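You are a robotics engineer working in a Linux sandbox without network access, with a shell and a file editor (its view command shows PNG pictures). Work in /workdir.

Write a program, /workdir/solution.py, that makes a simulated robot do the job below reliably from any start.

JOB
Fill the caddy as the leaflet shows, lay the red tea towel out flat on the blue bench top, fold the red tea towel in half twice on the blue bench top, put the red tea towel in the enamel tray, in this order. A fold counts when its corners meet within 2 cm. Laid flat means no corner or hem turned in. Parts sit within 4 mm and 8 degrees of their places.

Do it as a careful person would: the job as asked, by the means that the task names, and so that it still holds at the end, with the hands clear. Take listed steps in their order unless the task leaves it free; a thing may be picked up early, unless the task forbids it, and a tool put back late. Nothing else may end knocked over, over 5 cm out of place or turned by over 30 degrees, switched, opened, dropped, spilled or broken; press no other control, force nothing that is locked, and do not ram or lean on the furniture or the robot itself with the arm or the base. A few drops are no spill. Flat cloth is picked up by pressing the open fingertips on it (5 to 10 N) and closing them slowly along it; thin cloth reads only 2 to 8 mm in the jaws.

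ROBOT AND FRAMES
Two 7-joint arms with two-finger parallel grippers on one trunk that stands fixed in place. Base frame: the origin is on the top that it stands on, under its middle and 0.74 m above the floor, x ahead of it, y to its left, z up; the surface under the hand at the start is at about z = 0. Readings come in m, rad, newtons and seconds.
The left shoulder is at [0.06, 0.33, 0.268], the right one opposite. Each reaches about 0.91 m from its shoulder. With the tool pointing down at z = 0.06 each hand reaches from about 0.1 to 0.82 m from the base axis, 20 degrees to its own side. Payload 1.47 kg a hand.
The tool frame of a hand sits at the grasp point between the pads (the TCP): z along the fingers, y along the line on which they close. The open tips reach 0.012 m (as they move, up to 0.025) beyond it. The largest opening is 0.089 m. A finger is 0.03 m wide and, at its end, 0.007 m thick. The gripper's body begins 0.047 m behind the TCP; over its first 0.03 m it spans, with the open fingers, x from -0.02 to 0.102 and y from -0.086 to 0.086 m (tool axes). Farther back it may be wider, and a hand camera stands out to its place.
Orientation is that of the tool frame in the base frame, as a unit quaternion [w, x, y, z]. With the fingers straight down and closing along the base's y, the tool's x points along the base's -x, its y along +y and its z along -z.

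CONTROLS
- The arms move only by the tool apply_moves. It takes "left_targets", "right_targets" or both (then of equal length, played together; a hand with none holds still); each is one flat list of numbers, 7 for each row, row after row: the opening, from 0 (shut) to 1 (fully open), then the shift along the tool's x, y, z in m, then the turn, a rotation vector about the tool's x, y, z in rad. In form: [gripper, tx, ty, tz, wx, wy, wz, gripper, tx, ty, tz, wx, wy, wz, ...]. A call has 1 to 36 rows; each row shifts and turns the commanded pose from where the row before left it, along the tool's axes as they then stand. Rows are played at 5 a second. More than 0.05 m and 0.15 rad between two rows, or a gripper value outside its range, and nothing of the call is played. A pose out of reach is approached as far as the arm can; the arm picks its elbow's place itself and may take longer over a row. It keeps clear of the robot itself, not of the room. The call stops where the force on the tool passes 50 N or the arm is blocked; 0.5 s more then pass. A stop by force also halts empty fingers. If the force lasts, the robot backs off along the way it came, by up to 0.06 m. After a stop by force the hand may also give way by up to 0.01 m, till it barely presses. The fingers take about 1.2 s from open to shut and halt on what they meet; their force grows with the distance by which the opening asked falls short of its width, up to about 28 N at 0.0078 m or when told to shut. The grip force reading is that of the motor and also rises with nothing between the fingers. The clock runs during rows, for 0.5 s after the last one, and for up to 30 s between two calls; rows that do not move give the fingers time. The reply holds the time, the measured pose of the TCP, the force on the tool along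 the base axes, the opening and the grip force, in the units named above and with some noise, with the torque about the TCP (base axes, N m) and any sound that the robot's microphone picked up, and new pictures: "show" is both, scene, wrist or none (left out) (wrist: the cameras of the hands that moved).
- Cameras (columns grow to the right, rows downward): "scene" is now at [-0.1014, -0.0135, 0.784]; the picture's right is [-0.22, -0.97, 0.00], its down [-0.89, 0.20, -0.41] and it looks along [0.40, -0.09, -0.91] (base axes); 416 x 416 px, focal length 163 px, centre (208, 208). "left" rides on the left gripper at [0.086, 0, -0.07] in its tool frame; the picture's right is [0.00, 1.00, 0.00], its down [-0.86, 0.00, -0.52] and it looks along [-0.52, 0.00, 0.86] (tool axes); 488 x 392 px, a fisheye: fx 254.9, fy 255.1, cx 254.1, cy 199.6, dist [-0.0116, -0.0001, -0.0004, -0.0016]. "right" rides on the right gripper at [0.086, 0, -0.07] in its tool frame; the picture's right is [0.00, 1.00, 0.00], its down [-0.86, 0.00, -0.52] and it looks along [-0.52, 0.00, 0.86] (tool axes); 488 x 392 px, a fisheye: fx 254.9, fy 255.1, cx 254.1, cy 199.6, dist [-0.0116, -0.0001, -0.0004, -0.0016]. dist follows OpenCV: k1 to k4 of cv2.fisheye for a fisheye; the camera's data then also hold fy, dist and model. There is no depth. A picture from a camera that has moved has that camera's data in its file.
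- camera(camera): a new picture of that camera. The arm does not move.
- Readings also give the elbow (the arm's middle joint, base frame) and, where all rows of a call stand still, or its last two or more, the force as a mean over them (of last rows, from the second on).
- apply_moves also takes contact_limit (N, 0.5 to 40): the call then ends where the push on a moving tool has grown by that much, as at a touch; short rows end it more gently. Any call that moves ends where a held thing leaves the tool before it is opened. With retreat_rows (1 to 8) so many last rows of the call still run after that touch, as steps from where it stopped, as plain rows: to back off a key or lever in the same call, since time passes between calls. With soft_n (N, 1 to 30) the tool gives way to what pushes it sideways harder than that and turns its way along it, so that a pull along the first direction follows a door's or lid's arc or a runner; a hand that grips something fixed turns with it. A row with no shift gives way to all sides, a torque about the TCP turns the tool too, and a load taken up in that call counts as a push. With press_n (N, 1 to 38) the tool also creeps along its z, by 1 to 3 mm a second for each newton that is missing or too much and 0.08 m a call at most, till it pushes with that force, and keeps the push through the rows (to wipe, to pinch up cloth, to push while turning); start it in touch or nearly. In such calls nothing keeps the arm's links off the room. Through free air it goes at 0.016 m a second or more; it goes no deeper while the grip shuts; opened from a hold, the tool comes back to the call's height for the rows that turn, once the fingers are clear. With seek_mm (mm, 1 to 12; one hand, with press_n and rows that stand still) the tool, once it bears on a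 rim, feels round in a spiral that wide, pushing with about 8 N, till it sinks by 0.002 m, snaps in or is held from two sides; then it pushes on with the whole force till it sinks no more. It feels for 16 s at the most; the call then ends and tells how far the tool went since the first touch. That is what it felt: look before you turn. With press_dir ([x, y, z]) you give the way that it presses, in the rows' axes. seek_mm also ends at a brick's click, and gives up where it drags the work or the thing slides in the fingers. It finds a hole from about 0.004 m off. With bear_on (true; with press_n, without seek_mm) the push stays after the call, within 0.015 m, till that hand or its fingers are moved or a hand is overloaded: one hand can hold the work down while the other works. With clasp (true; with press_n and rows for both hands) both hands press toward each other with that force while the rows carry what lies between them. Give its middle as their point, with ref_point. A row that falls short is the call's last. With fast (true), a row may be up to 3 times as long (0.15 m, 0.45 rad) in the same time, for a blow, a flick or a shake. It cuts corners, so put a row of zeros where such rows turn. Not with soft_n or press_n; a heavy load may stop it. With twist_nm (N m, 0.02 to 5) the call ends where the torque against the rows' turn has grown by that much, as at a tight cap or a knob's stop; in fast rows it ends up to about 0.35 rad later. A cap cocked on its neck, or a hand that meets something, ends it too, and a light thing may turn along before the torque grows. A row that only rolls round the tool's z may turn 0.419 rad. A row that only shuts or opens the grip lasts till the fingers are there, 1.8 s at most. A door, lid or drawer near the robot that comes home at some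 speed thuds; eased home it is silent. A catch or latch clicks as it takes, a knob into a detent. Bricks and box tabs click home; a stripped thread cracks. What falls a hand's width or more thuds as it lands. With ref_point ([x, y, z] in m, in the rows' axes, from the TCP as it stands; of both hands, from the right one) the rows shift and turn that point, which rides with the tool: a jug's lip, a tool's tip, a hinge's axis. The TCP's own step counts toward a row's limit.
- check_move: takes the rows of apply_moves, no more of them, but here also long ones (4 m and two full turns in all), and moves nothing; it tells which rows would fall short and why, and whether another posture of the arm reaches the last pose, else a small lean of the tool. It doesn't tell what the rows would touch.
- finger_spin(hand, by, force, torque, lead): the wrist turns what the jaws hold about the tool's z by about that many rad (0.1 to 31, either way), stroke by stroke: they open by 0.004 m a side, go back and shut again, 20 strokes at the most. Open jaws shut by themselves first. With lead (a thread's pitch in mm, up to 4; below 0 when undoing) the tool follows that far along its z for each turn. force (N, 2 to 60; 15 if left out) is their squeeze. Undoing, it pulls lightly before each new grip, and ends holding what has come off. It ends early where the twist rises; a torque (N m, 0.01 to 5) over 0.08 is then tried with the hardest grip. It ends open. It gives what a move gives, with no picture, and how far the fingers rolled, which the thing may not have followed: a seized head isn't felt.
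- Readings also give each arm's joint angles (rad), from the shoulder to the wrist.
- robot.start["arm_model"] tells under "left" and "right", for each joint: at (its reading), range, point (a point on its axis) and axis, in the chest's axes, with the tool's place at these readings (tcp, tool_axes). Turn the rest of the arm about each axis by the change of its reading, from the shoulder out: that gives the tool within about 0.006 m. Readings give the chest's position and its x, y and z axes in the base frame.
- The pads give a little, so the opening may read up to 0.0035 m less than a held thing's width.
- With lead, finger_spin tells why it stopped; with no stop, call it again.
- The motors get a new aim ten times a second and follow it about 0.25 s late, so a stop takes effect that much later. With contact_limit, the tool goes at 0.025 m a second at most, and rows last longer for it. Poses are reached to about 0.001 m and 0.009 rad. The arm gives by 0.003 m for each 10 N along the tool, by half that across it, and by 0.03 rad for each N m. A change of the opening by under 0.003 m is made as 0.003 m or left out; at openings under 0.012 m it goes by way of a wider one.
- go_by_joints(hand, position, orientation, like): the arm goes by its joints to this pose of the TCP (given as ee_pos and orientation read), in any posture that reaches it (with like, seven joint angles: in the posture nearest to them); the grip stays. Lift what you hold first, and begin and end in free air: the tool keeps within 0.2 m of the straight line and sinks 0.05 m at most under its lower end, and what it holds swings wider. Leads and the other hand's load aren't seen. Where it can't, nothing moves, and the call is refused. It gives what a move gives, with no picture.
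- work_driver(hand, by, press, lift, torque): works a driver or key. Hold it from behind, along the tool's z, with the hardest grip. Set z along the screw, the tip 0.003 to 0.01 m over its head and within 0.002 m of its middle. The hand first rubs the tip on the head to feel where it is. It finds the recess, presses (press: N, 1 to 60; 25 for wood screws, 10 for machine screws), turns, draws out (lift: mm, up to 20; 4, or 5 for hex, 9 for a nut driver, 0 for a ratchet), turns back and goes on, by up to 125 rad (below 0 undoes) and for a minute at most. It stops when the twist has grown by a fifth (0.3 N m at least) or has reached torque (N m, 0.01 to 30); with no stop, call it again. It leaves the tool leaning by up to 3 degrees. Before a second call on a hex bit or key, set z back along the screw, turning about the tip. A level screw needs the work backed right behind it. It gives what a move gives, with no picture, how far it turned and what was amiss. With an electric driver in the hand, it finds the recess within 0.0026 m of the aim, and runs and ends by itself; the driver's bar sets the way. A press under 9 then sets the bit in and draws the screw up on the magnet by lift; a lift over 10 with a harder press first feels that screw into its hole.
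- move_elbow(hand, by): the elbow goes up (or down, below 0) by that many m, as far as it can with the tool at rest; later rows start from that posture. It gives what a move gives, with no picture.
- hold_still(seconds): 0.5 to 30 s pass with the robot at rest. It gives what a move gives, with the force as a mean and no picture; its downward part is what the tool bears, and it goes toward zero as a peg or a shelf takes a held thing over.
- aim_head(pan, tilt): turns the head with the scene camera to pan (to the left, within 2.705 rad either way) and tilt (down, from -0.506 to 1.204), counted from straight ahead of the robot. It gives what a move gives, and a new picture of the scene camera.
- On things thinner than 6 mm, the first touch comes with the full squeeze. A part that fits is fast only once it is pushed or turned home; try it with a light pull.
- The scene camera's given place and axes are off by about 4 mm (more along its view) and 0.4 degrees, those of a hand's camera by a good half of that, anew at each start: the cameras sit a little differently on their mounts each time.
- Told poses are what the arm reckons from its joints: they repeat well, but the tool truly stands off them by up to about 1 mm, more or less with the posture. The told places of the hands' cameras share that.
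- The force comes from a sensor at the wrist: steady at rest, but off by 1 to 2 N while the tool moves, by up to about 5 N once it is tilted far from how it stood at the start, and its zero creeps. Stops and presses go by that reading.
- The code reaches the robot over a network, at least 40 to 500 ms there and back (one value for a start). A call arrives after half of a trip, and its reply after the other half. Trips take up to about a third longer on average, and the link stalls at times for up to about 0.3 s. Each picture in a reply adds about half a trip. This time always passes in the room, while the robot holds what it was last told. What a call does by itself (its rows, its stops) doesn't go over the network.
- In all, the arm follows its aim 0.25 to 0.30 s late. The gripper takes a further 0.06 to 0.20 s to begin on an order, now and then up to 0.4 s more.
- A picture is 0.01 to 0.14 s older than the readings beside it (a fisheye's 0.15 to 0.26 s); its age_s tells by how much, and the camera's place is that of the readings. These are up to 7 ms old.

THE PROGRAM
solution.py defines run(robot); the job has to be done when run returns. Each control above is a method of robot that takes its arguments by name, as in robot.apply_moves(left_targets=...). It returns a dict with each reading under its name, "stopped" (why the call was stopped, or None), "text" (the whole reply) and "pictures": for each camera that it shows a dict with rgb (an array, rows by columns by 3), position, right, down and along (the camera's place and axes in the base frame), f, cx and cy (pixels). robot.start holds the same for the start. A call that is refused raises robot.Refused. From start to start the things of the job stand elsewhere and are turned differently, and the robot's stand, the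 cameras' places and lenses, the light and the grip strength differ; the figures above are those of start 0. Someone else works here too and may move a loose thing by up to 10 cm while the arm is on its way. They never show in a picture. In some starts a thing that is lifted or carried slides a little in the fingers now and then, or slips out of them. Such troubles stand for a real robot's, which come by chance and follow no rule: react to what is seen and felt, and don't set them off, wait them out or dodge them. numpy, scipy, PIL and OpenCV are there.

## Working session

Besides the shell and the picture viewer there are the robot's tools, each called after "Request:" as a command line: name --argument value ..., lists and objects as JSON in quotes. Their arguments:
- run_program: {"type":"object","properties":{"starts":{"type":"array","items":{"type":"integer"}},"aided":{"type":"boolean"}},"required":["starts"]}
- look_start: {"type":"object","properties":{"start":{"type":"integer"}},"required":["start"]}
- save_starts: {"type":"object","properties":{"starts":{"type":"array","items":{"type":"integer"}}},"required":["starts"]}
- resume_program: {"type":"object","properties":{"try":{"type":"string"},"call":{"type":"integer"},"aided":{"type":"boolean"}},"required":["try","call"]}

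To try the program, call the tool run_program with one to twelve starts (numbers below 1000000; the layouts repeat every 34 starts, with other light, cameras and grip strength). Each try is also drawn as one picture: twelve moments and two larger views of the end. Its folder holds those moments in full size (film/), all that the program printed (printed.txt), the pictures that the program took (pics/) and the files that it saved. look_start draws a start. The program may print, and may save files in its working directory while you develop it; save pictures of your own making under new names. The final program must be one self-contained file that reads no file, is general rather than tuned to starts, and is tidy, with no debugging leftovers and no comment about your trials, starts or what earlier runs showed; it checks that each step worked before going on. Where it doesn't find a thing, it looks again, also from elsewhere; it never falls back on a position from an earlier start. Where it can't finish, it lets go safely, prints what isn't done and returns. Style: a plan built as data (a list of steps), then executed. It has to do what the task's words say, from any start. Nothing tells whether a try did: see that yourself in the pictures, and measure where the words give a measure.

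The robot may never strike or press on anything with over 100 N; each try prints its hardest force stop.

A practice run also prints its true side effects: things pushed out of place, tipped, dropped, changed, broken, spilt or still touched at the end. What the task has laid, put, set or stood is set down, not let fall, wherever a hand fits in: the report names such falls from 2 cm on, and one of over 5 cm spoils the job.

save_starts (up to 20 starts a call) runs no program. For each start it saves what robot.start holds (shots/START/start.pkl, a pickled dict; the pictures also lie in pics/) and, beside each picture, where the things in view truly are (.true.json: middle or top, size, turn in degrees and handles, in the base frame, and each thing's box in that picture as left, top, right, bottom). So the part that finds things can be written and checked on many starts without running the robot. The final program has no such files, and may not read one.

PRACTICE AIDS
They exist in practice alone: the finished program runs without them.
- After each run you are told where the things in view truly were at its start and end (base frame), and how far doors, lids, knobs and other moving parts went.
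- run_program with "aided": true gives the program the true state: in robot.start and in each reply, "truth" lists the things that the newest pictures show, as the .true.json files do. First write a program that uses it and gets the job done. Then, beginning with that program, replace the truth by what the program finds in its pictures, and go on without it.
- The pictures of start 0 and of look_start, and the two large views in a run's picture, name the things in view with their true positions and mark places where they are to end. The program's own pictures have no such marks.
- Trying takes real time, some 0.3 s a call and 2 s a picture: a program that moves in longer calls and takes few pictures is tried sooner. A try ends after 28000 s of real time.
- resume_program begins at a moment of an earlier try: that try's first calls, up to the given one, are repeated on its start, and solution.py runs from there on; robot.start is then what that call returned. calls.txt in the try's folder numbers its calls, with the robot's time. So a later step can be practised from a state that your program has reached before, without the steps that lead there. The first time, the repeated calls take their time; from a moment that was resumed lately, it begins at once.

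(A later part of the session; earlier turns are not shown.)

```bash
cd /workdir; cat dev/src/40_cloth.py dev/src/45_fold.py | head -c 29500
```

```text
# ---------------------------------------------------------------- seeing the towel and the tray

TOWEL_SIZE = vec(0.31, 0.45)
TRAY_SIZE, TRAY_TOP, TRAY_LIP = vec(0.3, 0.225), 0.03, 0.004
ENAMEL = Colour((-0.05, -0.04, 0.3), (0.06, 0.06, 0.8))
FAR_LEFT, NEAR_LEFT, NEAR_RIGHT, FAR_RIGHT = range(4)
SIGNS = np.array([(1, 1), (-1, 1), (-1, -1), (1, -1)])
FOLD_HEIGHT = 0.01      # how high the bulge of a loose fold stands over the cloth
Flap = namedtuple("Flap", "depth corner outward")


class Box(namedtuple("Box", "centre angle size")):
    """A rectangle on the bench."""

    def at(self, local):
        return self.centre + turned(local, self.angle)

    def corners(self, inset=0.0):
        return self.at(SIGNS * (self.size / 2 - inset))

    def sides(self, count=40):
        return np.linspace(self.corners(), np.roll(self.corners(), -1, 0), count, axis=1)

    def nearest(self, point, inset):
        return self.at(np.clip(turned(point - self.centre, -self.angle), inset - self.size / 2, self.size / 2 - inset))

    def outside(self, points):
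        """How far points lie outside the rectangle; below 0 within."""
        return (np.abs(turned(points - self.centre, -self.angle)) - self.size / 2).max(-1)


def disc(radius, step):
    return cv2.getStructuringElement(cv2.MORPH_ELLIPSE, (2 * round(radius / step) + 1,) * 2)


class Cloth:
    """The towel's outline in some views, the box that its straight sides lie on, and its outermost corners."""

    def __init__(self, views, z=0.003):
        plan = Plan(views, lambda view: view.tone[..., 0].copy(), ((0.05, 0.68), (-0.75, 0.32)), z, step=0.001)
        red = cv2.morphologyEx(np.uint8(plan.value > 0.45), cv2.MORPH_CLOSE, disc(0.009, plan.step))
        _, labels, sizes, _ = cv2.connectedComponentsWithStats(red)
        if sizes[1:, 4].max(initial=0) * plan.step ** 2 < 0.01:
            raise Failed("the towel is not in sight")
        red = np.uint8(labels == 1 + sizes[1:, 4].argmax())
        mask = red | cv2.dilate(red, np.ones((17, 17))) & (plan.value > 0.02) & (plan.seen > 0.5)
        columns, rows = max(cv2.findContours(mask, cv2.RETR_EXTERNAL, cv2.CHAIN_APPROX_NONE)[0], key=len)[:, 0].T
        self.outline = plan.places[rows, columns]
        eye = views[0].eye
        self.raised_outline = self.outline + (eye[:2] - self.outline) * FOLD_HEIGHT / eye[2]
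        self.whole = cv2.erode(plan.seen, disc(0.002, plan.step))[rows, columns].min() > 0.5
        self.box = max(map(self.box_at, rad(np.arange(-45, 45, 0.5))), key=lambda box: np.exp(
            -np.abs(box.outside(self.outline)) / 0.004).sum())
        self.corners = self.outermost(turned(SIGNS, self.box.angle))

    def outermost(self, directions):
        return self.outline[(self.outline @ np.transpose(directions)).argmax(0)]

    def corner(self, index):
        """A corner that lies flat, measured on the two hems beside it."""
        inward = turned(self.corners[index] - self.outline, -self.box.angle) * SIGNS[index]
        beside = (np.abs(inward[:, ::-1] - 0.018) < 0.013) & (inward < 0.015)
        offset = [np.median(inward[hem, axis]) if hem.any() else 0 for axis, hem in enumerate(beside.T)]
        return self.corners[index] - turned(offset * SIGNS[index], self.box.angle)

    def hem(self, start, way, width):
        """Where a band of some width, going one way from a point on the towel, crosses its outline."""
        out, aside = turned(self.outline - start, -heading(way)).T
        crossing = out[(np.abs(aside) < width / 2) & (out > 0)]
        if not len(crossing):
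            raise Failed("the towel is out of shape")
        return start + way * np.median(crossing)

    def end(self, sign):
        """The middle of the towel's far (1) or near (-1) end."""
        return self.hem(self.box.centre, sign * ray(self.box.angle), 0.08)

    def box_at(self, angle):
        low, high = np.percentile(turned(self.outline, -angle), (1, 99), axis=0)
        return Box(turned((low + high) / 2, angle), angle, high - low)

    def opened(self):
        """The box that the towel would cover if it were opened where it lies; a diagonal of full length tells it best."""
        diagonals = self.corners[:2] - self.corners[2:]
        index = np.linalg.norm(diagonals, axis=1).argmax()
        if length(diagonals[index]) < length(TOWEL_SIZE) - 0.02:
            return self.box._replace(size=TOWEL_SIZE)
        return Box(self.corners[index] - diagonals[index] / 2,
                   wrap(heading(diagonals[index]) - heading(SIGNS[index] * TOWEL_SIZE)), TOWEL_SIZE)

    def flap(self, index):
        """A corner that is turned in, mirrored over the fold that cuts it off the outline."""
        corner, angle = self.opened().corners()[index], self.opened().angle
        for _ in range(3):
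            gaps = np.linalg.norm(self.outline - corner, axis=1)
            if gaps.min() < 0.07:       # a small flap is measured against the hems beside it
                near = self.outline[gaps < 3.2 * gaps.min() + 0.02]
                corner = turned((turned(near, -angle) * SIGNS[index]).max(0) * SIGNS[index], angle)
        normals = turned(SIGNS[index] * ray(rad(np.arange(10, 81))).reshape(2, -1).T, angle)
        depths = ((corner - self.raised_outline) @ normals.T).min(0)
        return Flap(depths.max(), corner, normals[depths.argmax()])


def corner_below(view, expected, outward):
    """Where a corner of the lower layer lies, seen past the edge that a hand holds."""
    corner = Cloth([view]).outermost(outward)
    log("BELOW", expected, corner); note()
    return corner if length(corner - expected) < 0.05 else expected


def find_tray(views):
    plan = Plan(views, lambda view: view.like(ENAMEL), ((0.1, 0.7), (-0.3, 0.4)), TRAY_TOP - 0.003)
    pose, score = plan.match(lambda local: (np.abs(local) < TRAY_SIZE / 2 + TRAY_LIP).all(-1), TRAY_SIZE,
                             rad(np.arange(-30, 31)))
    log("TRAY score %.2f" % score)
    if score < 0.3:
        raise Failed("the tray is not in sight")
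    return Box(pose[:2], pose[2], TRAY_SIZE)


def find_bench_edge(views, y):
    """The x at which the bench top ends, ahead of the robot and about this y."""
    plan = Plan(views, lambda view: view.tone[..., 0] - view.tone[..., 1], ((0.45, 0.7), (y - 0.1, y + 0.1)), 0, step=0.001)
    blue = ((plan.value < -0.25) & (plan.seen > 0.5)).mean(1) > 0.15
    if not blue.any() or plan.seen[np.flatnonzero(blue)[-1] + 1:][:5].sum() == 0:
        raise Failed("the edge of the bench is not in sight")
    return plan.places[blue, 0, 0].max()


# ---------------------------------------------------------------- working the towel

CAMERA = vec(0.086, 0, -0.07)       # where a hand's camera rides, in the tool frame
PARKED = Pose(vec(0.33, 0.5, 0.2), down(0))
INWARD = {LEFT: rad(-90), RIGHT: rad(90)}
SCOOPING = {LEFT: (24, 25), RIGHT: (31, 0)}     # lean and tilt; the left hand reaches the bench's edge only so
STRIP_SIZE = vec(0.155, 0.457)
SPREAD = dict(width=0.085, force=5, step=0.011)     # open fingertips slide folded layers as one
FLAT, FOLDED_ONCE, FOLDED_TWICE = ((0.22, 0.3), (0.42, 0.55)), ((0.145, 0.43), (0.185, 0.5)), ((0.145, 0.21), (0.205, 0.26))


def by_tip(tip, axes, width=None):
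    """The pose that puts the middle between the fingertips at a point."""
    return Pose(tip - tip_reach(width or 0) * axes[:, 2], axes, width)


def by_finger(tip, axes, width, side):
    """The pose that puts the lowest corner of the finger on one side level with a point."""
    dip = 0.015 * abs(axes[2, 0]) * axes[:, 2]
    return by_tip(tip - dip - axes[:, 1] * np.sign(axes[:2, 1] @ side) * max(width, 0.004) / 2, axes, width)


class Folding:
    """Lays the towel flat, folds it and puts it in the tray. It is always measured with the right hand's camera."""

    def __init__(self, rig, filling):
        self.rig, self.filling = rig, filling
        self.tray = self.edge = self.cloth = self.overhanging = None

    # -- looking

    def park(self):
        if length(self.rig.pose(LEFT).point - PARKED.point) > 0.01:
            self.rig.travel(LEFT, PARKED)

    def look(self, point, height, yaw=0.0):
        """A view from a height with a point in its middle, and the left hand out of the way."""
        self.park()
        self.lift(RIGHT, vec(max(point[0], 0.42), point[1], 0.2))
        self.rig.travel(RIGHT, Pose(vec(point + 0.26 * height * ray(yaw), height) - down(yaw) @ CAMERA, down(yaw)))
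        return self.rig.look(RIGHT)

    def lift(self, hand, point):
        """Take a low right hand to a point, rising only there: close to its base, its elbow would go too far back."""
        here = self.rig.pose(hand)
        if hand == RIGHT and here.point[2] < 0.11:
            self.rig.move({hand: [Pose(vec(point[:2], z), here.axes) for z in (0.09, point[2])]})

    def see_tray(self):
        self.tray = find_tray([self.look(vec(0.38, 0.05), 0.4, rad(90))])
        self.tray = find_tray([self.look(self.tray.centre, 0.3, rad(90))])
        log("TRAY", error_tray(self.tray))

    def see(self, centre, height=0.38, yaw=0.0):
        """Measure the towel, from further places while a part of it is out of sight."""
        views = [self.look(centre, height, yaw)]
        self.cloth = Cloth(views)
        for side in (1, -1):
            if not self.cloth.whole:
                views.append(self.look(vec(0.4, centre[1] + 0.1 * side), 0.38, side * rad(90)))
                self.cloth = Cloth(views)
        note(self.cloth)
        return self.cloth

    def obstacles(self):
        """The tray's walls and the things at the caddy's end of the bench, as balls."""
        walls = [at_height(at_height(self.tray.sides().reshape(-1, 2), z), radius) for z, radius in ((0.01, 0), (TRAY_TOP - TRAY_LIP, TRAY_LIP))]
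        return np.vstack([self.filling.obstacles(), *walls])

    def berth(self, wish, margin):
        """The box nearest to a wished one that keeps a margin from all other things, or as much of it as can be."""
        balls = self.obstacles()
        things = np.vstack([balls[balls[:, 2] < 0.02], *(vec(arm.base, 0, 0.055) for arm in self.rig.arms.values())])
        shifts = grid(np.arange(-0.02, 0.001, 0.004), np.arange(-0.06, 0.061, 0.001)).reshape(-1, 2)
        rooms = (wish.outside(things[:, :2] - shifts[:, None]) - things[:, 3]).min(1)
        best = np.argmax(4 * np.minimum(rooms, margin) - np.linalg.norm(shifts, axis=1))
        log("BERTH", wish.centre + shifts[best], "room %.3f" % rooms[best])
        return wish._replace(centre=wish.centre + shifts[best])

    # -- what the hands do

    def fingertips(self, paths, width=0.0):
        """Paths of (point, yaw) as poses just over the cloth; a hand leans over its fingers' flat side to reach far."""
        poses = {}
        for hand, path in paths.items():
            home, side = self.rig.arms[hand].base - path[0][0], across(ray(path[0][1]))
            lean = np.clip((length(home) - 0.68) / 0.15, 0, 0.35)
            poses[hand] = [self.aside(by_tip(vec(point, 0.008), down(yaw, lean, side * np.sign(side @ home)), width))[0]
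                           for point, yaw in path]
        return poses

    def aside(self, *poses):
        """Poses of a hand, moved along the bench as little as it takes to be clear of the other things."""
        balls = self.obstacles()
        for shift in sorted(np.arange(-0.024, 0.025, 0.003), key=abs):
            moved = [pose._replace(point=pose.point + (0, shift, 0)) for pose in poses]
            if all(clearance(pose, balls) > 0.005 for pose in moved):
                if abs(shift) > 0.001: log("ASIDE %.3f" % shift, poses[0].point)
                return moved
        raise NoRoom("there is no room for a hand at the towel")

    def come_down(self, paths):
        """Bring hands from above to the starts of their paths, with the arms posed to follow these."""
        for hand in sorted(paths, reverse=True):
            first, last = paths[hand][0], paths[hand][-1]
            way = [Pose(vec(first.point[:2], 0.12), first.axes), *paths[hand], raised(last, 0.03)]
            self.lift(hand, way[0].point)
            self.rig.travel(hand, way[0], self.rig.arms[hand].best_swing(way))
        self.rig.move({hand: [raised(path[0], 0.04)] for hand, path in paths.items()}, step=0.03)
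        if self.rig.move({hand: [raised(path[0], 0.004)] for hand, path in paths.items()}, step=0.005, contact_limit=8):
            raise Failed("something is in the way of a hand")
        self.rig.move({hand: path[:1] for hand, path in paths.items()})
        return paths

    def draw(self, paths, force=5.5, step=0.006):
        """Press the fingertips on the cloth and draw it along; the force is on top of what they read in the air."""
        force += np.clip(max(self.rig.read(hand, "ft_force")[2] for hand in paths), 0, 3)
        self.rig.move({hand: path[1:] for hand, path in paths.items()}, step=step, turn=0.06, rest=5, press_n=force)
        self.rig.rise(paths, 0.06)

    def slide(self, boxes, holds, width=0.0, **options):
        """Draw the whole towel from box to box; holds gives each hand's (point, yaw) in the box's frame."""
        paths = {hand: [(box.at(point), box.angle + yaw) for box in boxes] for hand, (point, yaw) in holds.items()}
        self.draw(self.come_down(self.fingertips(paths, width)), **options)

    def holding(self, hand, ahead, point, lean, tilt=0):
        """Tool axes for an edge across the way ahead. The hand's top leans that way by some degrees, as far as
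        the arm's reach allows, and tilts outward along the edge."""
        yaw = heading(ahead) + INWARD[hand]
        limits = (vec(0.235, 0.735) - length(point - 0.37 * rad(tilt) * ray(yaw) - self.rig.arms[hand].base)) / 0.3
        return leaning(np.clip(rad(lean), *limits), ahead) @ down(yaw, -rad(tilt))

    def scoop(self, points, ahead, depth):
        """Pass a finger of each hand under an edge that hangs over the bench's, turn it up and shut the jaws."""
        rig, paths = self.rig, {}
        for hand, point in points.items():
            inmost, (lean, tilt) = max(0.007 - depth, self.edge + 0.005 - point[0]), SCOOPING[hand]
            holding = partial(self.holding, hand, ahead, point - depth * ahead, tilt=tilt)
            low = max(0.005 - 0.088 * abs(holding(lean)[2, 1]), -0.034)     # the other finger stays over the cloth
            way = [(0.012, 0.03, lean - 8), (0.01, -0.012, lean - 3), (0.002, low, lean), (inmost + 0.005, low, lean),
                   (inmost, 0.75 * low, lean), (inmost, 0.35 * low, lean), (inmost - 0.002, 0.001, lean), (-depth, 0.007, lean)]
            widths = [0.088] * len(way) + [*np.linspace(0.085, 0.014, 9), 0, 0]
            way += [(-depth, 0.007, angle) for angle in np.linspace(lean, lean - 5, 11)]
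            paths[hand] = self.aside(*(by_finger(vec(point + out * ahead, z), holding(angle), width, ahead)
                                       for (out, z, angle), width in zip(way, widths)))
            rig.travel(hand, Pose(vec(point - 0.04 * ahead, 0.13), self.holding(hand, ahead, point, 0, tilt)))
        rig.move({hand: path[:4] for hand, path in paths.items()}, step=0.02)
        if rig.move({hand: path[4:8] for hand, path in paths.items()}, step=0.003, contact_limit=12):
            self.edge += 0.003
            rig.shift(points, vec(0.01 * ahead, 0.01))
            raise Failed("a finger has met the bench's edge")
        rig.play({hand: path[8:] for hand, path in paths.items()})
        self.check_grip(points)

    def check_grip(self, hands):
        log("GRIP", [self.rig.read(hand, "gripper_width") for hand in hands])
        if not all(map(self.rig.holds, hands)):
            raise Failed("the towel is not in the jaws")

    def station(self, hand, ahead, point, *stance):
        return self.aside(by_tip(vec(point, stance[0]), self.holding(hand, ahead, point, *stance[1:]), 0.0))[0]

    def carry(self, ahead, ways, step=0.02):
        """Take held edges through stations, and feel that they are still held."""
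        self.rig.move({hand: [self.station(hand, ahead, *station) for station in way] for hand, way in ways.items()},
                      step=step, turn=0.1)
        self.check_grip(ways)

    def unhand(self, hands, outward, width):
        """Open the jaws slowly, following the edge as it drops, and lift the hands off."""
        poses = {hand: self.rig.pose(hand) for hand in hands}
        self.rig.play({hand: [Pose(pose.point + vec(outward * w / 4, 0), pose.axes, w)
                              for w in (0, 0, *np.linspace(0.013, width, 4), width)] for hand, pose in poses.items()})
        self.rig.rise(hands, poses[RIGHT].point[2] + 0.04, step=0.014)

    def check_size(self, bounds, trouble):
        """Fail unless the sides of the towel's box, the shorter one first, are within bounds."""
        size = np.sort(self.cloth.box.size)
        if (size < bounds[0]).any() or (size > bounds[1]).any():
            raise Failed(f"{trouble}: it covers {size[0]:.3f} by {size[1]:.3f} m")

    # -- laying it flat

    def open_flap(self, flap):
        """Draw a turned-in corner out, across the nearer side first, while the other hand pins the cloth behind it."""
        rig, box, (depth, corner, outward) = self.rig, self.cloth.opened(), flap
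        local = turned(outward, -box.angle)
        insets = np.array([(0.045, 0.008), (0.02, 0.012)])[:, ::1 if abs(local[1]) > abs(local[0]) else -1]
        way = [corner - (2 * depth - 0.031) * outward, *(corner - turned(insets * np.sign(local), box.angle))]
        hand, other = (LEFT, RIGHT) if outward[1] > 0 else (RIGHT, LEFT)
        pin = box.nearest(corner - max(0.39, 2 * depth + 0.15) * outward, inset=0.04)
        home = rig.arms[other].base - pin
        pin += max(0, length(home) - 0.74) * unit(home)
        yaw = heading(across(outward) * np.sign(-outward[1]))
        log("FLAP depth %.3f" % depth, way[0], outward)
        paths = self.come_down(self.fingertips({hand: [(point, yaw) for point in way], other: [(pin, yaw)]}))
        rig.shift([other], 0, rest=4, press_n=8, bear_on=True)
        self.draw({hand: paths[hand]}, force=4.5, step=0.012)
        rig.rise([other], 0.08)

    def square_up(self, goal):
        """Draw two corners to their places: those of a side that falls short, or else the one farthest off and its opposite."""
        now, inward = self.cloth.corners, goal.corners(0.03) - goal.corners()
        sides = {pair: length(now[pair[0]] - now[pair[1]]) for pair in ((FAR_LEFT, FAR_RIGHT), (NEAR_LEFT, NEAR_RIGHT))}
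        pair = min(sides, key=sides.get)
        if sides[pair] > TOWEL_SIZE[1] - 0.04:
            pair = (NEAR_LEFT, FAR_RIGHT) if np.linalg.norm(now - goal.corners(), axis=1).argmax() % 2 else (FAR_LEFT, NEAR_RIGHT)
        log("SQUARE", pair)
        paths = {hand: [(points[corner] + inward[corner], goal.angle + INWARD[hand]) for points in (now, goal.corners())]
                 for hand, corner in zip(HANDS, pair)}
        self.draw(self.come_down(self.fingertips(paths)))

    def lay_flat(self):
        """Slide the towel to a free place, open its turned-in corners and draw it square."""
        self.see_tray()
        y = self.tray.centre[1] - 0.22
        self.edge = self.edge or find_bench_edge([self.look(vec(0.53, y), 0.25, rad(90))], y)
        log("EDGE %.4f" % self.edge)
        goal = self.berth(Box(vec(self.edge - 0.186, self.tray.centre[1] - 0.35), 0.0, TOWEL_SIZE), 0.012)
        squared = False
        for attempt in range(12):
            cloth = self.see(goal.centre)
            self.check_size(FLAT, "the towel cannot be opened")
            box = cloth.opened()
            flaps = [flap for flap in map(cloth.flap, (NEAR_RIGHT, NEAR_LEFT, FAR_RIGHT, FAR_LEFT))
                     if flap.depth > (0.026 if squared else 0.045)]
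            errors = np.linalg.norm(cloth.corners - goal.corners(), axis=1)
            log("FLAPS", np.array([cloth.flap(k).depth for k in range(4)]), errors, "dent %.4f" % -cloth.box.outside(cloth.outline).min())
            squared = False
            if np.linalg.norm(box.corners() - goal.corners(), axis=1).max() > (0.05 if attempt else 0.008):
                self.slide([box, goal], {LEFT: ((-0.105, 0.11), rad(-25)), RIGHT: ((0.105, -0.165), rad(-25))})
            elif flaps:
                for flap in flaps:
                    self.open_flap(flap)
            elif errors.max() > 0.011:
                self.square_up(goal)
                squared = True
            else:
                return
        raise Failed("the towel does not lie flat")

    # -- folding it

    def far_corners(self):
        """Where the flat towel's far corners are; over the bench's edge they droop, so go by the near ones."""
        return {hand: vec(self.cloth.corner(near)[0] + 0.312, self.cloth.corner(far)[1])
                for hand, near, far in ((LEFT, NEAR_LEFT, FAR_LEFT), (RIGHT, NEAR_RIGHT, FAR_RIGHT))}

    def bring_hem_to_edge(self):
        """Draw the flat towel by its leading corners till its far hem hangs a little over the bench's edge."""
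        for _ in range(4):
            far = self.far_corners()
            short = {hand: self.edge + 0.018 - far[hand][0] for hand in HANDS}
            log("SHORT", np.round([1000 * v for v in short.values()]))
            if all(-0.006 < way < 0.004 for way in short.values()):
                return
            paths = {hand: [(far[hand] + (out - (0.05 if way > -0.003 else 0.26), 0) + 0.03 * ray(INWARD[hand]), INWARD[hand])
                            for out in (0, way + 0.002 * np.sign(way))] for hand, way in short.items()}
            self.draw(self.come_down(self.fingertips(paths)))
            self.see(vec(self.edge - 0.14, self.cloth.box.centre[1]))
        raise Failed("the towel's hem does not hang over the bench's edge")

    def fold_lengthwise(self):
        """Scoop up the two far corners and carry them over to the near ones, with the hem taut between the hands."""
        self.bring_hem_to_edge()
        box, far = self.cloth.box, self.far_corners()
        near = {LEFT: self.cloth.corner(NEAR_LEFT), RIGHT: self.cloth.corner(NEAR_RIGHT)}
        ahead, left = ray(box.angle), across(ray(box.angle))
        inset = {LEFT: -0.033 * left, RIGHT: 0.024 * left}
        held = {LEFT: 0.033 * ahead + 0.005 * left, RIGHT: 0.033 * ahead - 0.003 * left}       # the cloth that unrolls from the jaws
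        tilt = {LEFT: 22, RIGHT: 18}

        def arc(hands, *stations):
            ends = {hand: np.array([far[hand] - 0.021 * ahead, near[hand] + held[hand]]) + inset[hand] for hand in hands}
            self.carry(ahead, {hand: [((1 - share, share) @ ends[hand], z, lean,
                                       np.interp(share, (0, 0.24), (SCOOPING[hand][1], tilt[hand])))
                                      for share, z, lean in stations] for hand in hands})

        self.scoop({hand: far[hand] + inset[hand] for hand in HANDS}, ahead, 0.021)
        peek('scooped')
        try:
            arc(HANDS, (0.01, 0.022, 20), (0.07, 0.044, 15), (0.24, 0.08, 8), (0.47, 0.118, 0), (0.58, 0.122, 0), (0.77, 0.093, -3))
        except Failed:
            if any(map(self.rig.holds, HANDS)):
                arc(list(filter(self.rig.holds, HANDS)), (0.45, 0.09, 0), (0.2, 0.06, 0), (0.08, 0.025, 0))
            raise
        for hand in HANDS:
            corner = corner_below(self.rig.look(hand), near[hand], -ahead - 0.6 * unit(inset[hand]))
            if length(corner - near[hand]) > 0.012:     # the lower layer has been dragged
                near[hand] = corner
        arc(HANDS, (0.9, 0.056, -8), (0.975, 0.03, -12), (1, 0.016, -12))
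        peek('landed')
        self.unhand(HANDS, -ahead, 0.05)
        self.see(box.centre - 0.03 * ahead)
        self.check_size(FOLDED_ONCE, "the towel is not folded in half")

    def hang_over_edge(self):
        """Slide the folded towel till its far end hangs over the bench's edge as wished; that end droops, so go by the other."""
        goal = self.overhanging
        for slack in (0.004, 0.004, 0.006, 0.008):
            box = self.see(goal.centre, 0.32, rad(90)).box
            out = self.cloth.end(-1)[0] - (goal.centre[0] - goal.size[0] / 2)
            log("OUT %.3f" % out, "far %.3f" % (self.cloth.end(1)[0] - self.edge), "%.1f" % np.degrees(box.angle))
            if abs(out) < slack and abs(box.angle) < rad(8):
                return
            if self.tray.outside(self.cloth.outline).min() < 0:
                break
            self.slide([box, Box(box.centre - (out + 0.002 * np.sign(out), 0), 0.0, box.size)],
                       {RIGHT: ((box.size[0] / 2 - 0.12, 0), INWARD[RIGHT])}, **SPREAD)
        raise Failed("the towel's end does not hang over the bench's edge")

    def turn_strip(self):
        """Turn the folded strip a quarter turn, so that one end hangs a little over the bench's far edge."""
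        box = self.cloth.box
        start = vec(self.edge - 0.262, box.centre[1])
        end = vec(self.edge + 0.026 - STRIP_SIZE[1] / 2, min(self.tray.centre[1] - 0.22, -0.14))
        self.overhanging = Box(end, 0.0, STRIP_SIZE[::-1])
        way = [self.berth(Box(start + (end - start) * share, rad(angle), STRIP_SIZE), 0.012)
               for angle, share in ((10, 0), (20, 0), (45, (0.1, 0.1)), (70, (0.6, 0.55)))]
        self.slide([box, *way, Box(end, rad(90), STRIP_SIZE)],
                   {LEFT: ((0, 0.15), INWARD[LEFT]), RIGHT: ((0, -0.15), INWARD[RIGHT])}, **SPREAD)
        self.hang_over_edge()

    def fold_across(self):
        """Scoop up the end that hangs over the edge, draw the strip out and carry that end over to the other one.

        The hand leans well forward as it rises, or the corner that it does not hold would stay turned back.
        """
        box, corners = self.cloth.box, self.cloth.corners
        ahead, left = ray(box.angle), across(ray(box.angle))

        def arc(corner, *stations):
            self.carry(ahead, {RIGHT: [(corner + out * ahead + (0.052 + aside) * left, z, lean) for out, aside, z, lean in stations]})

        self.check_size(FOLDED_ONCE, "the first fold has not held")
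        far = self.cloth.hem(self.cloth.end(-1) + 0.4 * ahead, -left, 0.05) + 0.051 * ahead
        self.scoop({RIGHT: far + 0.052 * left}, ahead, 0.024)
        pull = 0.718 - far[0]
        arc(far, (-0.015, 0, 0.023, 20), (0.022, 0, 0.035, -10), (pull, 0, 0.06, -55))
        near = corners[NEAR_RIGHT] + (pull + 0.045) * ahead - 0.015 * left
        arc(near, (0.31, 0, 0.13, -55), (0.22, 0.025, 0.15, -45), (0.145, 0.035, 0.11, -32))
        near = corner_below(self.rig.look(RIGHT), near, -ahead - left)
        arc(near, (0.075, 0.035, 0.052, -25), (0.042, 0.013, 0.025, -20), (0.028, -0.001, 0.016, -20), (0.023, -0.001, 0.016, -20))
        self.unhand([RIGHT], -ahead, 0.05)
        self.see(near + 0.115 * ahead + 0.08 * left, 0.28, rad(90))
        self.check_size(FOLDED_TWICE, "the towel is not folded twice")

    # -- into the tray

    def turn_stack(self):
        """Turn the folded towel half round, so that its four hems hang a little over the bench's far edge."""
        box = self.cloth.box
        middle = vec(self.edge - 0.19, min(self.tray.centre[1] - 0.28, -0.19))
        size = vec(length(self.cloth.end(1) - self.cloth.end(-1)), box.size[1])
        self.overhanging = Box(vec(self.edge + 0.026 - size[0] / 2, middle[1]), 0.0, size)
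        way = [Box(centre, angle, size) for centre, angle in (
            (middle, box.angle), (middle, rad(90)), (middle, rad(180)), (self.overhanging.centre + (0.005, 0), rad(180)))]
        self.slide([box, *way], {RIGHT: ((0, 0), rad(-90))}, **SPREAD)
        self.hang_over_edge()

    def put_in_tray(self):
        """Scoop up all four hems, lift the towel and lay it out along the tray's floor."""
        box = self.cloth.box
        self.check_size(FOLDED_TWICE, "the second fold has not held")
        self.see_tray()
        ahead, side = ray(box.angle), box.size[1] / 2 - 0.07
        start = self.cloth.end(1) + side * across(ahead)
        self.scoop({RIGHT: start}, ahead, 0.035)
        self.carry(ahead, {RIGHT: [(start - back * ahead, z, lean) for back, z, lean in (
            (0.032, 0.03, 30), (0.055, 0.11, 15), (0.12, 0.2, 0), (0.19, 0.26, 0))]})
        self.carry(ray(self.tray.angle), {RIGHT: [(self.tray.at((x, side)), z, lean) for x, z, lean in (
            (-0.13, 0.26, 0), (-0.115, 0.205, 0), (-0.055, 0.163, 5), (0.022, 0.097, 15), (0.065, 0.045, 25), (0.078, 0.022, 25))]}, step=0.016)
        self.unhand([RIGHT], ray(self.tray.angle), 0.04)
        self.see(self.tray.centre, 0.3, rad(90))
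        log("RIM %.4f" % self.tray.outside(self.cloth.outline).max())
        self.check_size(FOLDED_TWICE, "the towel has not stayed folded")
        if self.tray.outside(self.cloth.outline).max() > 0.005:
            raise Failed("the towel hangs over the tray's rim")
```

```bash
cd /workdir; cat dev/src/40_cloth.py dev/src/45_fold.py | tail -c +29501; cat dev/src/90_main.py dev/src/99_debug.py
```

```text
# ---------------------------------------------------------------- the job

Step = namedtuple("Step", "goal action before_retry", defaults=[None])


def plan(rig):
    """The job's steps. Each one checks its own result; one that may be tried again tells what must come first."""
    filling = Filling(rig)
    folding = Folding(rig, filling)
    return [
        Step("take the left hand out of the way", folding.park),
        *(Step(f"put the {part.name} in the caddy", partial(filling.put, part)) for part in LEAFLET),
        Step("lay the towel out flat", folding.lay_flat, folding.park),
        Step("fold the towel in half", folding.fold_lengthwise, folding.lay_flat),
        Step("turn the folded towel to the bench's edge", folding.turn_strip),
        Step("fold the towel in half again", folding.fold_across, folding.hang_over_edge),
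        Step("turn the towel's hems to the bench's edge", folding.turn_stack),
        Step("put the towel in the tray", folding.put_in_tray, folding.hang_over_edge),
    ]


def execute(rig, step):
    for retries in (2, 1, 0):
        try:
            TAG[0] = step.goal; log("STEP", step.goal, "call", rig.robot.n)
            return step.action()
        except Failed as failure:
            if not (retries and step.before_retry):
                raise
            print(f"Trying again to {step.goal}: {failure}.")
            log("RETRY", failure)
            rig.let_go(HANDS)
            step.before_retry()


def run(robot):
    rig = Rig(robot)
    RIG[0] = rig
    steps = plan(rig)
    for index, step in enumerate(steps):
        try:
            execute(rig, step)
        except (Failed, robot.Refused) as failure:
            log("FAILED", traceback.format_exc())
            with suppress(Failed, robot.Refused):
                rig.let_go(HANDS)
            print(f"Stopped: {failure}. Not done: {'; '.join(rest.goal for rest in steps[index:])}.")
            return
    print("The caddy is filled, and the towel lies folded in the tray.")


# ======== development only
import pickle, traceback, time
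np.set_printoptions(precision=4, suppress=True, linewidth=200)
LOG = open('log.txt', 'w', buffering=1)
def log(*a): print(*a, file=LOG)
TRUTH = {}
SHOTS = []
class Spy:
    def __init__(s, robot):
        s.r = robot; s.start = robot.start; s.Refused = robot.Refused; s.n = 0; s.last = robot.start
        TRUTH.update({t['name']: t for t in robot.start.get('truth', [])})
    def __getattr__(s, name):
        def call(**kw):
            try: r = getattr(s.r, name)(**kw)
            except s.Refused as e:
                log('  >> REFUSED', name, e); raise
            s.n += 1
            TRUTH.update({t['name']: t for t in r.get('truth', [])})
            if name == 'camera':
                SHOTS.append(dict(mount=RIG[0].mount.get(kw['camera']) if RIG[0] else None, n=s.n, cam=kw['camera'], truth=dict(TRUTH), seen=[t['name'] for t in r.get('truth', [])], tag=TAG[0],
                                  state={k: v for k, v in s.last.items() if k.startswith(('left_', 'right_'))}))
                log('  #%d pic %d %s' % (s.n, len(SHOTS) - 1, kw['camera']))
                pickle.dump(SHOTS, open('shots.pkl', 'wb'))
            else:
                s.last = r
                for l in r['text'].split('\n'):
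                    if not l.startswith(('left_', 'right_', 'clock', 'chest', 'head', 'left joints', 'right joints', 'hardest', 'stops so')): log('  >>', l)
                for h in HANDS:
                    if kw.get('hand') == h or h + '_targets' in kw:
                        log('  #%d' % s.n, name[:5], h[0], r[h + '_ee_pos'], 'F', r[h + '_ft_force'], 'w', r[h + '_gripper_width'], r[h + '_finger_force'], 't', r['clock'], 'elb', np.round(r[h + '_elbow'], 2))
            return r
        return call
TAG = ['']
def error(part, found):
    t = TRUTH.get(part.name)
    if not t or found is None: return ''
    return 'err %s tilt %s' % (np.round(1000 * (found.foot + found.axis * part.kind.height / 2 - t['centre']), 1), t.get('tilt'))
def dev_fill(rig):
    rig.travel(LEFT, Pose(vec(0.35, 0.25, 0.3), down(0)))
    f = Filling(rig)
    for part in LEAFLET: f.put(part)
    return f

def dev_topple(rig, which):
    rig.travel(LEFT, Pose(vec(0.35, 0.25, 0.3), down(0)))
    f = Filling(rig)
    for i, part in enumerate(LEAFLET):
        if i in which:
            f.survey()
            point = f.loose[part].foot + part.kind.grip_z * UP
            g = f.roomiest(part, [(Pose(point, down(yaw, rad(22)), 0.06), 0.001 * abs(yaw - 2 * np.sin(100 * point[0]))) for yaw in rad(np.arange(-150, 121, 15))])
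            f.take(part, g)
            d = vec(ray(yaw_of(g.axes)), 0); R = spin(np.cross(d, UP) * rad(42))
            foot = f.loose[part].foot + 0.014 * UP + 0.03 * d
            rig.shift([RIGHT], 0.014 * UP)
            rig.move({RIGHT: [Pose(foot + R @ (part.kind.grip_z * UP), R @ g.axes)]})
            rig.shift([RIGHT], 0, width=0.07); rig.rise([RIGHT], 0.2); rig.robot.hold_still(seconds=2)
            f.loose = {}; log("TOPPLED", part.name, -d)
        f.put(part)

RIG = [None]
def tcorn(): return np.array(TRUTH['red tea towel']['own_corners'])
def note(cloth=None, tag=''):
    if 'red tea towel' not in TRUTH: return
    t = TRUTH['red tea towel']; c = tcorn(); d = lambda i, j: int(1000 * length(c[i] - c[j]))
    log("TOWEL", TAG[0], tag, (1000 * c).round().astype(int).tolist(), 'open', t.get('lies_open'), 'top', t['top_z'], 'gaps 01 %d 32 %d | 03 %d 12 %d 02 %d 13 %d' % (d(0, 1), d(3, 2), d(0, 3), d(1, 2), d(0, 2), d(1, 3)))
    if cloth is not None:
        log("  SEEN", cloth.whole, cloth.box.centre, '%.1f' % np.degrees(cloth.box.angle), cloth.box.size, (1000 * cloth.corners).round().astype(int).tolist())
def error_tray(box):
    t = TRUTH.get('enamel tray')
    return (box.centre, box.angle) if not t else ((1000 * (box.centre - t['centre'][:2])).round(1), np.degrees(box.angle))
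def peek(tag, default=None):
    RIG[0].look(RIGHT); note(None, tag)
    if default is not None:
        c = tcorn(); log("  GUESS", default); return (c[0, :2] + c[1, :2]) / 2
def dev_known(rig):
    """a Filling as it is after its job, from pictures"""
    RIG[0] = rig; f = Filling(rig)
    f.views = f.look_round(LOOKOUTS[0]); f.sheet = find_sheet(f.views)
    k = TRUTH['sauce caddy']; f.caddy = vec(k['centre'][:2], rad((k['yaw'] % 180) - 90)); f.placed = list(LEAFLET)
    return f
def dev_towel(rig, f, steps=('lay_flat', 'fold_lengthwise', 'turn_strip', 'fold_across', 'turn_stack', 'put_in_tray'), w=None):
    RIG[0] = rig; w = w or Folding(rig, f)
    for step in steps:
        TAG[0] = step; log("STEP", step, 'call', rig.robot.n); getattr(w, step)()
    return w
def dev_resume(rig, see=None):
    """a Folding as it was in the resumed run"""
    RIG[0] = rig; f = Filling.__new__(Filling); f.rig = rig; w = Folding(rig, f)
    if 'enamel tray' not in TRUTH or 'sauce caddy' not in TRUTH: rig.robot.camera(camera='scene'); SHOTS.clear()
    here = vec(TRUTH['enamel tray']['centre'][:2], TRUTH['sauce caddy']['centre'][:2])
    key, mount, w.edge, yaw = min(KNOWN, key=lambda k: length(here - k[0]))
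    rig.mount[RIGHT] = np.array(mount); w.tray = Box(here[:2], rad((yaw + 45) % 90 - 45), TRAY_SIZE)
    k = TRUTH['sauce caddy']; ring = Box(here[2:], rad(k['yaw']), np.array(k['size'][:2])).sides().reshape(-1, 2)
    f.obstacles = lambda *a, **k: at_height(at_height(ring, 0), 0.004)
    log("RESUME", here, w.edge, w.tray.angle); note()
    return w
```

```bash
cd /workdir; cat dev/src/20_view.py dev/src/30_caddy.py
```

```text
# ---------------------------------------------------------------- pictures

BENCH_COLOUR = vec(95, 135, 170)
Colour = namedtuple("Colour", "middle spread")      # as tones: log red/green, log blue/green, log brightness
BENCH = Colour((-0.31, 0.2, -0.05), (0.06, 0.06, 0.35))


def grid(xs, ys):
    return np.stack(np.meshgrid(xs, ys, indexing="ij"), -1)


def circle(centre, radius, count=24):
    angles = np.arange(count) * 2 * np.pi / count
    return np.asarray(centre) + radius * np.stack([np.cos(angles), np.sin(angles)], -1)


def pick(image, pixels):
    """The values of an image at any array of places."""
    flat = pixels.reshape(-1, 2).astype(np.float32)
    rows = np.resize(flat, (-(-len(flat) // 1024), 1024, 2))
    values = cv2.remap(image, rows, None, cv2.INTER_LINEAR, borderMode=cv2.BORDER_CONSTANT)
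    return values.reshape(-1, *image.shape[2:])[:len(flat)].reshape(*pixels.shape[:-1], *image.shape[2:])


class View:
    """One picture of a hand's camera, with its colours balanced on the bench top.

    mount corrects the camera's told place: a shift and a turn in the camera's own axes.
    """

    def __init__(self, picture, mount, tool):
        self.picture, self.layers = picture, {}
        self.remount(mount)
        rgb = picture["rgb"].astype(np.float32)
        self.free = self._free_pixels(rgb, tool)
        pixels = self.project(at_height(grid(np.arange(0.1, 0.55, 0.01), np.arange(-0.9, 0.3, 0.01)), 0))
        colours = pick(rgb, pixels)[pick(self.free, pixels) > 0.5]
        bench = colours[(colours[:, 2] > 1.15 * colours[:, 0]) & (colours.max(1) < 250)]
        self.rgb = rgb * np.float32(BENCH_COLOUR / np.median(bench, 0) if len(bench) > 20 else 1)
        red, green, blue = np.log(cv2.GaussianBlur(self.rgb, (0, 0), 0.7) + 12).transpose(2, 0, 1)
        self.tone = np.dstack([red - green, blue - green, (red + green + blue) / 3 - np.log(BENCH_COLOUR + 12).mean()])

    def _free_pixels(self, rgb, tool):
        """1 where the picture shows the room, 0 on the hand and outside the lens's circle."""
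        free = (cv2.erode(cv2.dilate(rgb.max(2), np.ones((5, 5))), np.ones((13, 13))) > 6).astype(np.float32)
        half, tip = tool.width / 2, tip_reach(tool.width)
        for side in (-1, 1):
            finger = [(x, side * (half + y), z) for x in (-0.018, 0.018)
                      for y, z in ((-0.002, tip + 0.002), (0.01, tip + 0.002), (-0.002, -0.045), (0.05, -0.04))]
            pixels = self.project(tool.point + np.array(finger) @ tool.axes.T)
            cv2.fillConvexPoly(free, cv2.convexHull(pixels.astype(np.int32)), 0)
        free[int(self.project(tool.point - 0.038 * tool.axes[:, 2])[1]):] = 0
        return free

    def remount(self, mount):
        told = np.array([self.picture[key] for key in ("right", "down", "along")]).T
        self.eye, self.axes = np.array(self.picture["position"]) + told @ mount[:3], told @ spin(mount[3:])

    def project(self, points):
        x, y, z = np.moveaxis((points - self.eye) @ self.axes, -1, 0)
        radius = np.hypot(x, y) + 1e-9
        angle = np.arctan2(radius, z)
        scale = angle * np.polyval([*self.picture["dist"][::-1], 1], np.minimum(angle, 1.6) ** 2) / radius
        return np.stack([self.picture["cx"] + self.picture["f"] * x * scale,
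                         self.picture["cy"] + self.picture["fy"] * y * scale], -1)

    def like(self, colour):
        """For each pixel, 0 to 1, how well it has a colour."""
        if colour not in self.layers:
            misfit = (((self.tone - colour.middle) / colour.spread) ** 2).sum(2)
            self.layers[colour] = (1 / (1 + (misfit / 7) ** 3)).astype(np.float32)
        return self.layers[colour]

    def at(self, layer, points):
        """A layer's values where points appear, and 1 or 0 for whether each is in sight."""
        pixels = self.project(points)
        return pick(layer, pixels), pick(self.free, pixels)


class Plan:
    """A layer of the views (a function of a view) as it lies on a level plane, seen from above."""

    def __init__(self, views, layer, area, z, step=0.002):
        self.step, self.places = step, grid(np.arange(*area[0], step), np.arange(*area[1], step))
        values, seen = np.swapaxes([view.at(layer(view), at_height(self.places, z)) for view in views], 0, 1)
        self.seen = seen.max(0)
        self.value = (values * seen).sum(0) / (seen.sum(0) + 1e-3)

    def match(self, inside, size, angles):
        """The (x, y, angle) at which a flat shape fits best, and how well, up to 1."""
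        offsets = np.arange(-int(length(size) / 2 / self.step) - 8, 0) * self.step
        offsets = grid(*[vec(offsets, 0, -offsets[::-1])] * 2)
        best = (-1, None)
        for angle in angles:
            local = turned(offsets, -angle)
            shape = inside(local)
            rest = ~shape & (np.abs(local) < np.array(size) / 2 + 0.012).all(-1)
            stencil = (shape / shape.sum() - rest / rest.sum()).astype(np.float32)
            fit = cv2.filter2D((self.value - 0.5) * self.seen, -1, stencil, borderType=cv2.BORDER_CONSTANT)
            if fit.max() > best[0]:
                best = (fit.max(), vec(self.places.reshape(-1, 2)[fit.argmax()], angle))
        return best[1], best[0]


def fit_edges(views, curves, guess, slack, reaches=(5, 3, 2)):
    """Adjust a model's values, each within about its slack, till its curves lie on edges in the views.

    Gives the values and, for each curve, the share of its points that found an edge.
    """
    values = guess
    for reach in reaches:
        steps, marks = np.arange(-reach - 1, reach + 1.1, 0.25), []
        for view in views:
            pixels = view.project(curves(values, view))
            normals = np.gradient(pixels, axis=-2)[..., ::-1] * [1, -1]
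            normals /= np.linalg.norm(normals, axis=-1, keepdims=True)
            tones = pick(view.tone, pixels[..., None, :] + normals[..., None, :] * steps[:, None])
            tones = np.exp(tones[..., 2:] / 2) * np.concatenate([tones[..., :2], 2 + 0 * tones[..., 2:]], -1)
            contrast = np.linalg.norm(tones[..., 8:, :] - tones[..., :-8, :], axis=-1)
            weight = pick(view.free, pixels) * np.clip(contrast.max(-1) / 0.1 - 0.5, 0, 1)
            marks.append((pixels + normals * steps[4:-4][contrast.argmax(-1), None], normals, weight))

        def misses(trial):
            return np.array([((view.project(curves(trial, view)) - edges) * normals).sum(-1)
                             for view, (edges, normals, _) in zip(views, marks)])

        weights = np.array([weight for *_, weight in marks])
        values = least_squares(lambda trial: vec(weights.ravel() * np.arctan(misses(trial).ravel() / reach * 2) * reach,
                                                 (trial - guess) / slack * 2), values, x_scale=slack).x
    return values, (weights * (np.abs(misses(values)) < 1.2)).mean(-1).max(0)


# ---------------------------------------------------------------- seeing the caddy and its parts

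UP = vec(0, 0, 1)
Kind = namedtuple("Kind", "radius side painted height grip_z hole_radius")
BOTTLE = Kind(radius=0.021, side=0.09, painted=0.09, height=0.13, grip_z=0.087, hole_radius=0.0217)
POT = Kind(radius=0.016, side=0.066, painted=0.046, height=0.07, grip_z=0.06, hole_radius=0.0167)
CADDY_SIZE, CADDY_TOP, CADDY_FLOOR = vec(0.12, 0.188), 0.034, 0.008
SHEET_WIDTH, SHEET_TOP, SHEET_SLOPE = 0.42, 0.265, 0.5      # the leaflet leans back by that much of its height
WOOD = Colour((0.12, -0.15, -0.12), (0.06, 0.075, 0.19))
CHROME = Colour((-0.09, 0.05, 0.33), (0.05, 0.045, 0.27))

# What the leaflet shows: each part with its hole, in the caddy's own frame, and its colour.
Part = namedtuple("Part", "name kind hole colour")
LEAFLET = [
    Part("relish bottle", BOTTLE, (-0.031, 0.0627), Colour((0.2, -0.04, -0.7), (0.12, 0.1, 0.2))),
    Part("mustard bottle", BOTTLE, (-0.031, 0), Colour((0.12, -1.05, -0.22), (0.08, 0.3, 0.25))),
    Part("tomato sauce bottle", BOTTLE, (-0.031, -0.0627), Colour((0.9, 0.04, -0.62), (0.2, 0.1, 0.25))),
    Part("herb pot", POT, (0.031, 0.0627), Colour((-0.56, -0.1, -0.58), (0.11, 0.1, 0.25))),
    Part("pepper pot", POT, (0.031, 0), Colour((-0.25, 0.18, -0.85), (0.12, 0.08, 0.22))),
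    Part("salt pot", POT, (0.031, -0.0627), Colour((-0.11, 0.07, 0.05), (0.055, 0.04, 0.22))),
]
Found = namedtuple("Found", "foot axis score")      # the middle of a part's bottom, and the way to its top


def hole_of(part, caddy):
    return caddy[:2] + turned(part.hole, caddy[2])


def rims(parts, caddy):
    return at_height([circle(hole_of(part, caddy), part.kind.hole_radius) for part in parts], CADDY_TOP)


def fit_caddy(views, empty, caddy):
    """The caddy's (x, y, angle) near a guess, measured on the holes still empty; or None."""
    caddy, found = fit_edges(views, lambda values, view: rims(empty, values), caddy, vec(0.005, 0.005, 0.02))
    return caddy if found[0] > 0.7 or found.mean() > 0.6 else None


def match_caddy(views, last=None):
    """The caddy's rough (x, y, angle) by its wood; if it was seen before, it has not been turned round."""
    def wood(local):
        holes = [np.linalg.norm(local - part.hole, axis=-1) < part.kind.hole_radius for part in LEAFLET]
        return (np.abs(local) < CADDY_SIZE / 2).all(-1) & ~np.any(holes, 0)

    angles = rad(np.arange(0, 360, 3)) if last is None else last[2] + rad(np.arange(-60, 61, 3))
    plan = Plan(views, lambda view: view.like(WOOD), ((0.2, 0.65), (-1.0, -0.3)), CADDY_TOP)
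    caddy, fit = plan.match(wood, CADDY_SIZE, angles)
    if fit < 0.15:
        raise Failed("the caddy is not in sight")
    return caddy


def calibrate_camera(views, caddy):
    """The correction of the camera's mount by which views from several sides agree on the caddy's holes."""
    def curves(values, view):
        view.remount(values[3:])
        return rims(LEAFLET, values)

    values, found = fit_edges(views, curves, vec(caddy, np.zeros(6)), vec(0.01, 0.01, 0.05, [0.002] * 3, [0.005] * 3))
    if found.mean() < 0.8:
        raise Failed("the caddy's holes are not in sight")
    return values[3:]


def find_sheet(views):
    """The middle of the leaflet's lower edge, and the way that it faces."""
    plan = Plan(views, lambda view: 1 - view.like(BENCH), ((-0.02, 0.32), (-1.1, -0.35)), 0, step=0.004)
    return plan.match(lambda local: (local[..., 0] < 0) & (local[..., 0] > -0.04) & (np.abs(local[..., 1]) < SHEET_WIDTH / 2),
                      (0.056, SHEET_WIDTH), rad(np.arange(-20, 21, 2)))[0]


def facing(view, feet, axis, kind):
    """For parts at feet: the directions toward the camera and to the side, and the sine and cosine of the view."""
    sight = view.eye - feet - axis * kind.side / 2
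    sight /= np.linalg.norm(sight, axis=-1, keepdims=True)
    side = np.cross(axis, sight)
    sine = np.linalg.norm(side, axis=-1, keepdims=True) + 1e-6
    return np.cross(side / sine, axis), side / sine, sine[..., 0], sight @ axis


def top_colour(part):
    return part.colour if part.kind is BOTTLE else CHROME


def likeness(views, part, feet, axis):
    """How well the views show the part at each of the feet: its colours within its outline and not around it."""
    kind, r = part.kind, part.kind.radius
    flank = [(*(r * ray(a)), z * kind.painted) for a in (-0.8, 0, 0.8) for z in (0.1, 0.35, 0.6, 0.9)]
    top = [(*point, kind.side + (0.004 if axis[2] else -0.006)) for point in circle((0, 0), 0.6 * r, 6)]
    top += [(0, 0, z) for z in (0.1, 0.11, 0.12) if kind is BOTTLE]
    ring = [(0, side * (r + 0.006), z * kind.side) for side in (-1, 1) for z in (0.15, 0.5, 0.9)]
    if axis[2]:
        ring += [(r + 0.006, 0, -0.004), (-r - 0.006, 0, kind.side + 0.01)]
    else:
        ring += [(0, side * 0.013, z) for side in (-1, 1) for z in (-0.012, max(kind.height - 0.004, kind.side + 0.016))]
        ring += [(0, 0, -0.014), (0, 0, kind.height + 0.014)]
    sums = np.zeros((2, 3, len(feet)))
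    for view in views:
        front, side, sine, cosine = facing(view, feet, axis, kind)
        body, lid = view.like(part.colour), view.like(top_colour(part))
        for row, (samples, layer, weight) in enumerate([(flank, body, sine ** 2), (top, lid, cosine > -0.3),
                                                        (ring, np.maximum(body, lid), 1)]):
            f, s, z = np.array(samples).T[..., None, None]
            value, seen = view.at(layer, feet + f * front + s * side + z * axis)
            sums[:, row] += (value * seen).mean(0) * weight, seen.mean(0) * weight
    flank, top, ring = sums[0] / (sums[1] + [[0.02], [0.1], [0.1]])
    return np.sqrt((flank + 0.02) * (top + 0.02)) - 0.7 * ring


def likeliest(views, part, feet, axes):
    scores = np.array([likeness(views, part, feet, axis) for axis in axes])
    which, where = np.unravel_index(scores.argmax(), scores.shape)
    return Found(feet[where], axes[which], scores.max())


def fit_part(views, part, found):
    """A found part's place, measured on its two sides and the front of its bottom."""
    kind, heights, arc = part.kind, np.linspace(0.012, part.kind.side - 0.008, 12), np.linspace(-1.2, 1.2, 12)
    lines = [(0 * arc, 0 * arc + 1, heights), (0 * arc, 0 * arc - 1, heights), (np.cos(arc), np.sin(arc), 0 * arc + 0.001)]

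    def pose(values):
        return Found(found.foot + vec(values[:2], 0), spin(values[2] * UP) @ found.axis, found.score)

    def outline(values, view):
        foot, axis, _ = pose(values)
        front, side, _, _ = facing(view, foot, axis, kind)
        return np.array([foot + kind.radius * (np.outer(f, front) + np.outer(s, side)) + np.outer(z, axis)
                         for f, s, z in lines])

    return pose(fit_edges(views, outline, np.zeros(3), vec(0.004, 0.004, 0.1), (4, 3, 2))[0])


def find_part(views, part, places):
    """Where a part stands among the places on the bench, or lies, if that fits clearly better."""
    near = at_height(grid(*[np.arange(-0.006, 0.0061, 0.002)] * 2).reshape(-1, 2), 0)
    best = likeliest(views, part, at_height(places, 0), [UP])
    best = likeliest(views, part, best.foot + near, [UP])
    if best.score < 0.62:
        lying = likeliest(views, part, at_height(places, part.kind.radius), at_height(circle((0, 0), 1, 24), 0))
        lying = likeliest(views, part, lying.foot + near, [spin(turn * UP) @ lying.axis for turn in (-0.1, 0, 0.1)])
        best = lying if lying.score > best.score + 0.11 else best
    return fit_part(views, part, best)
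```

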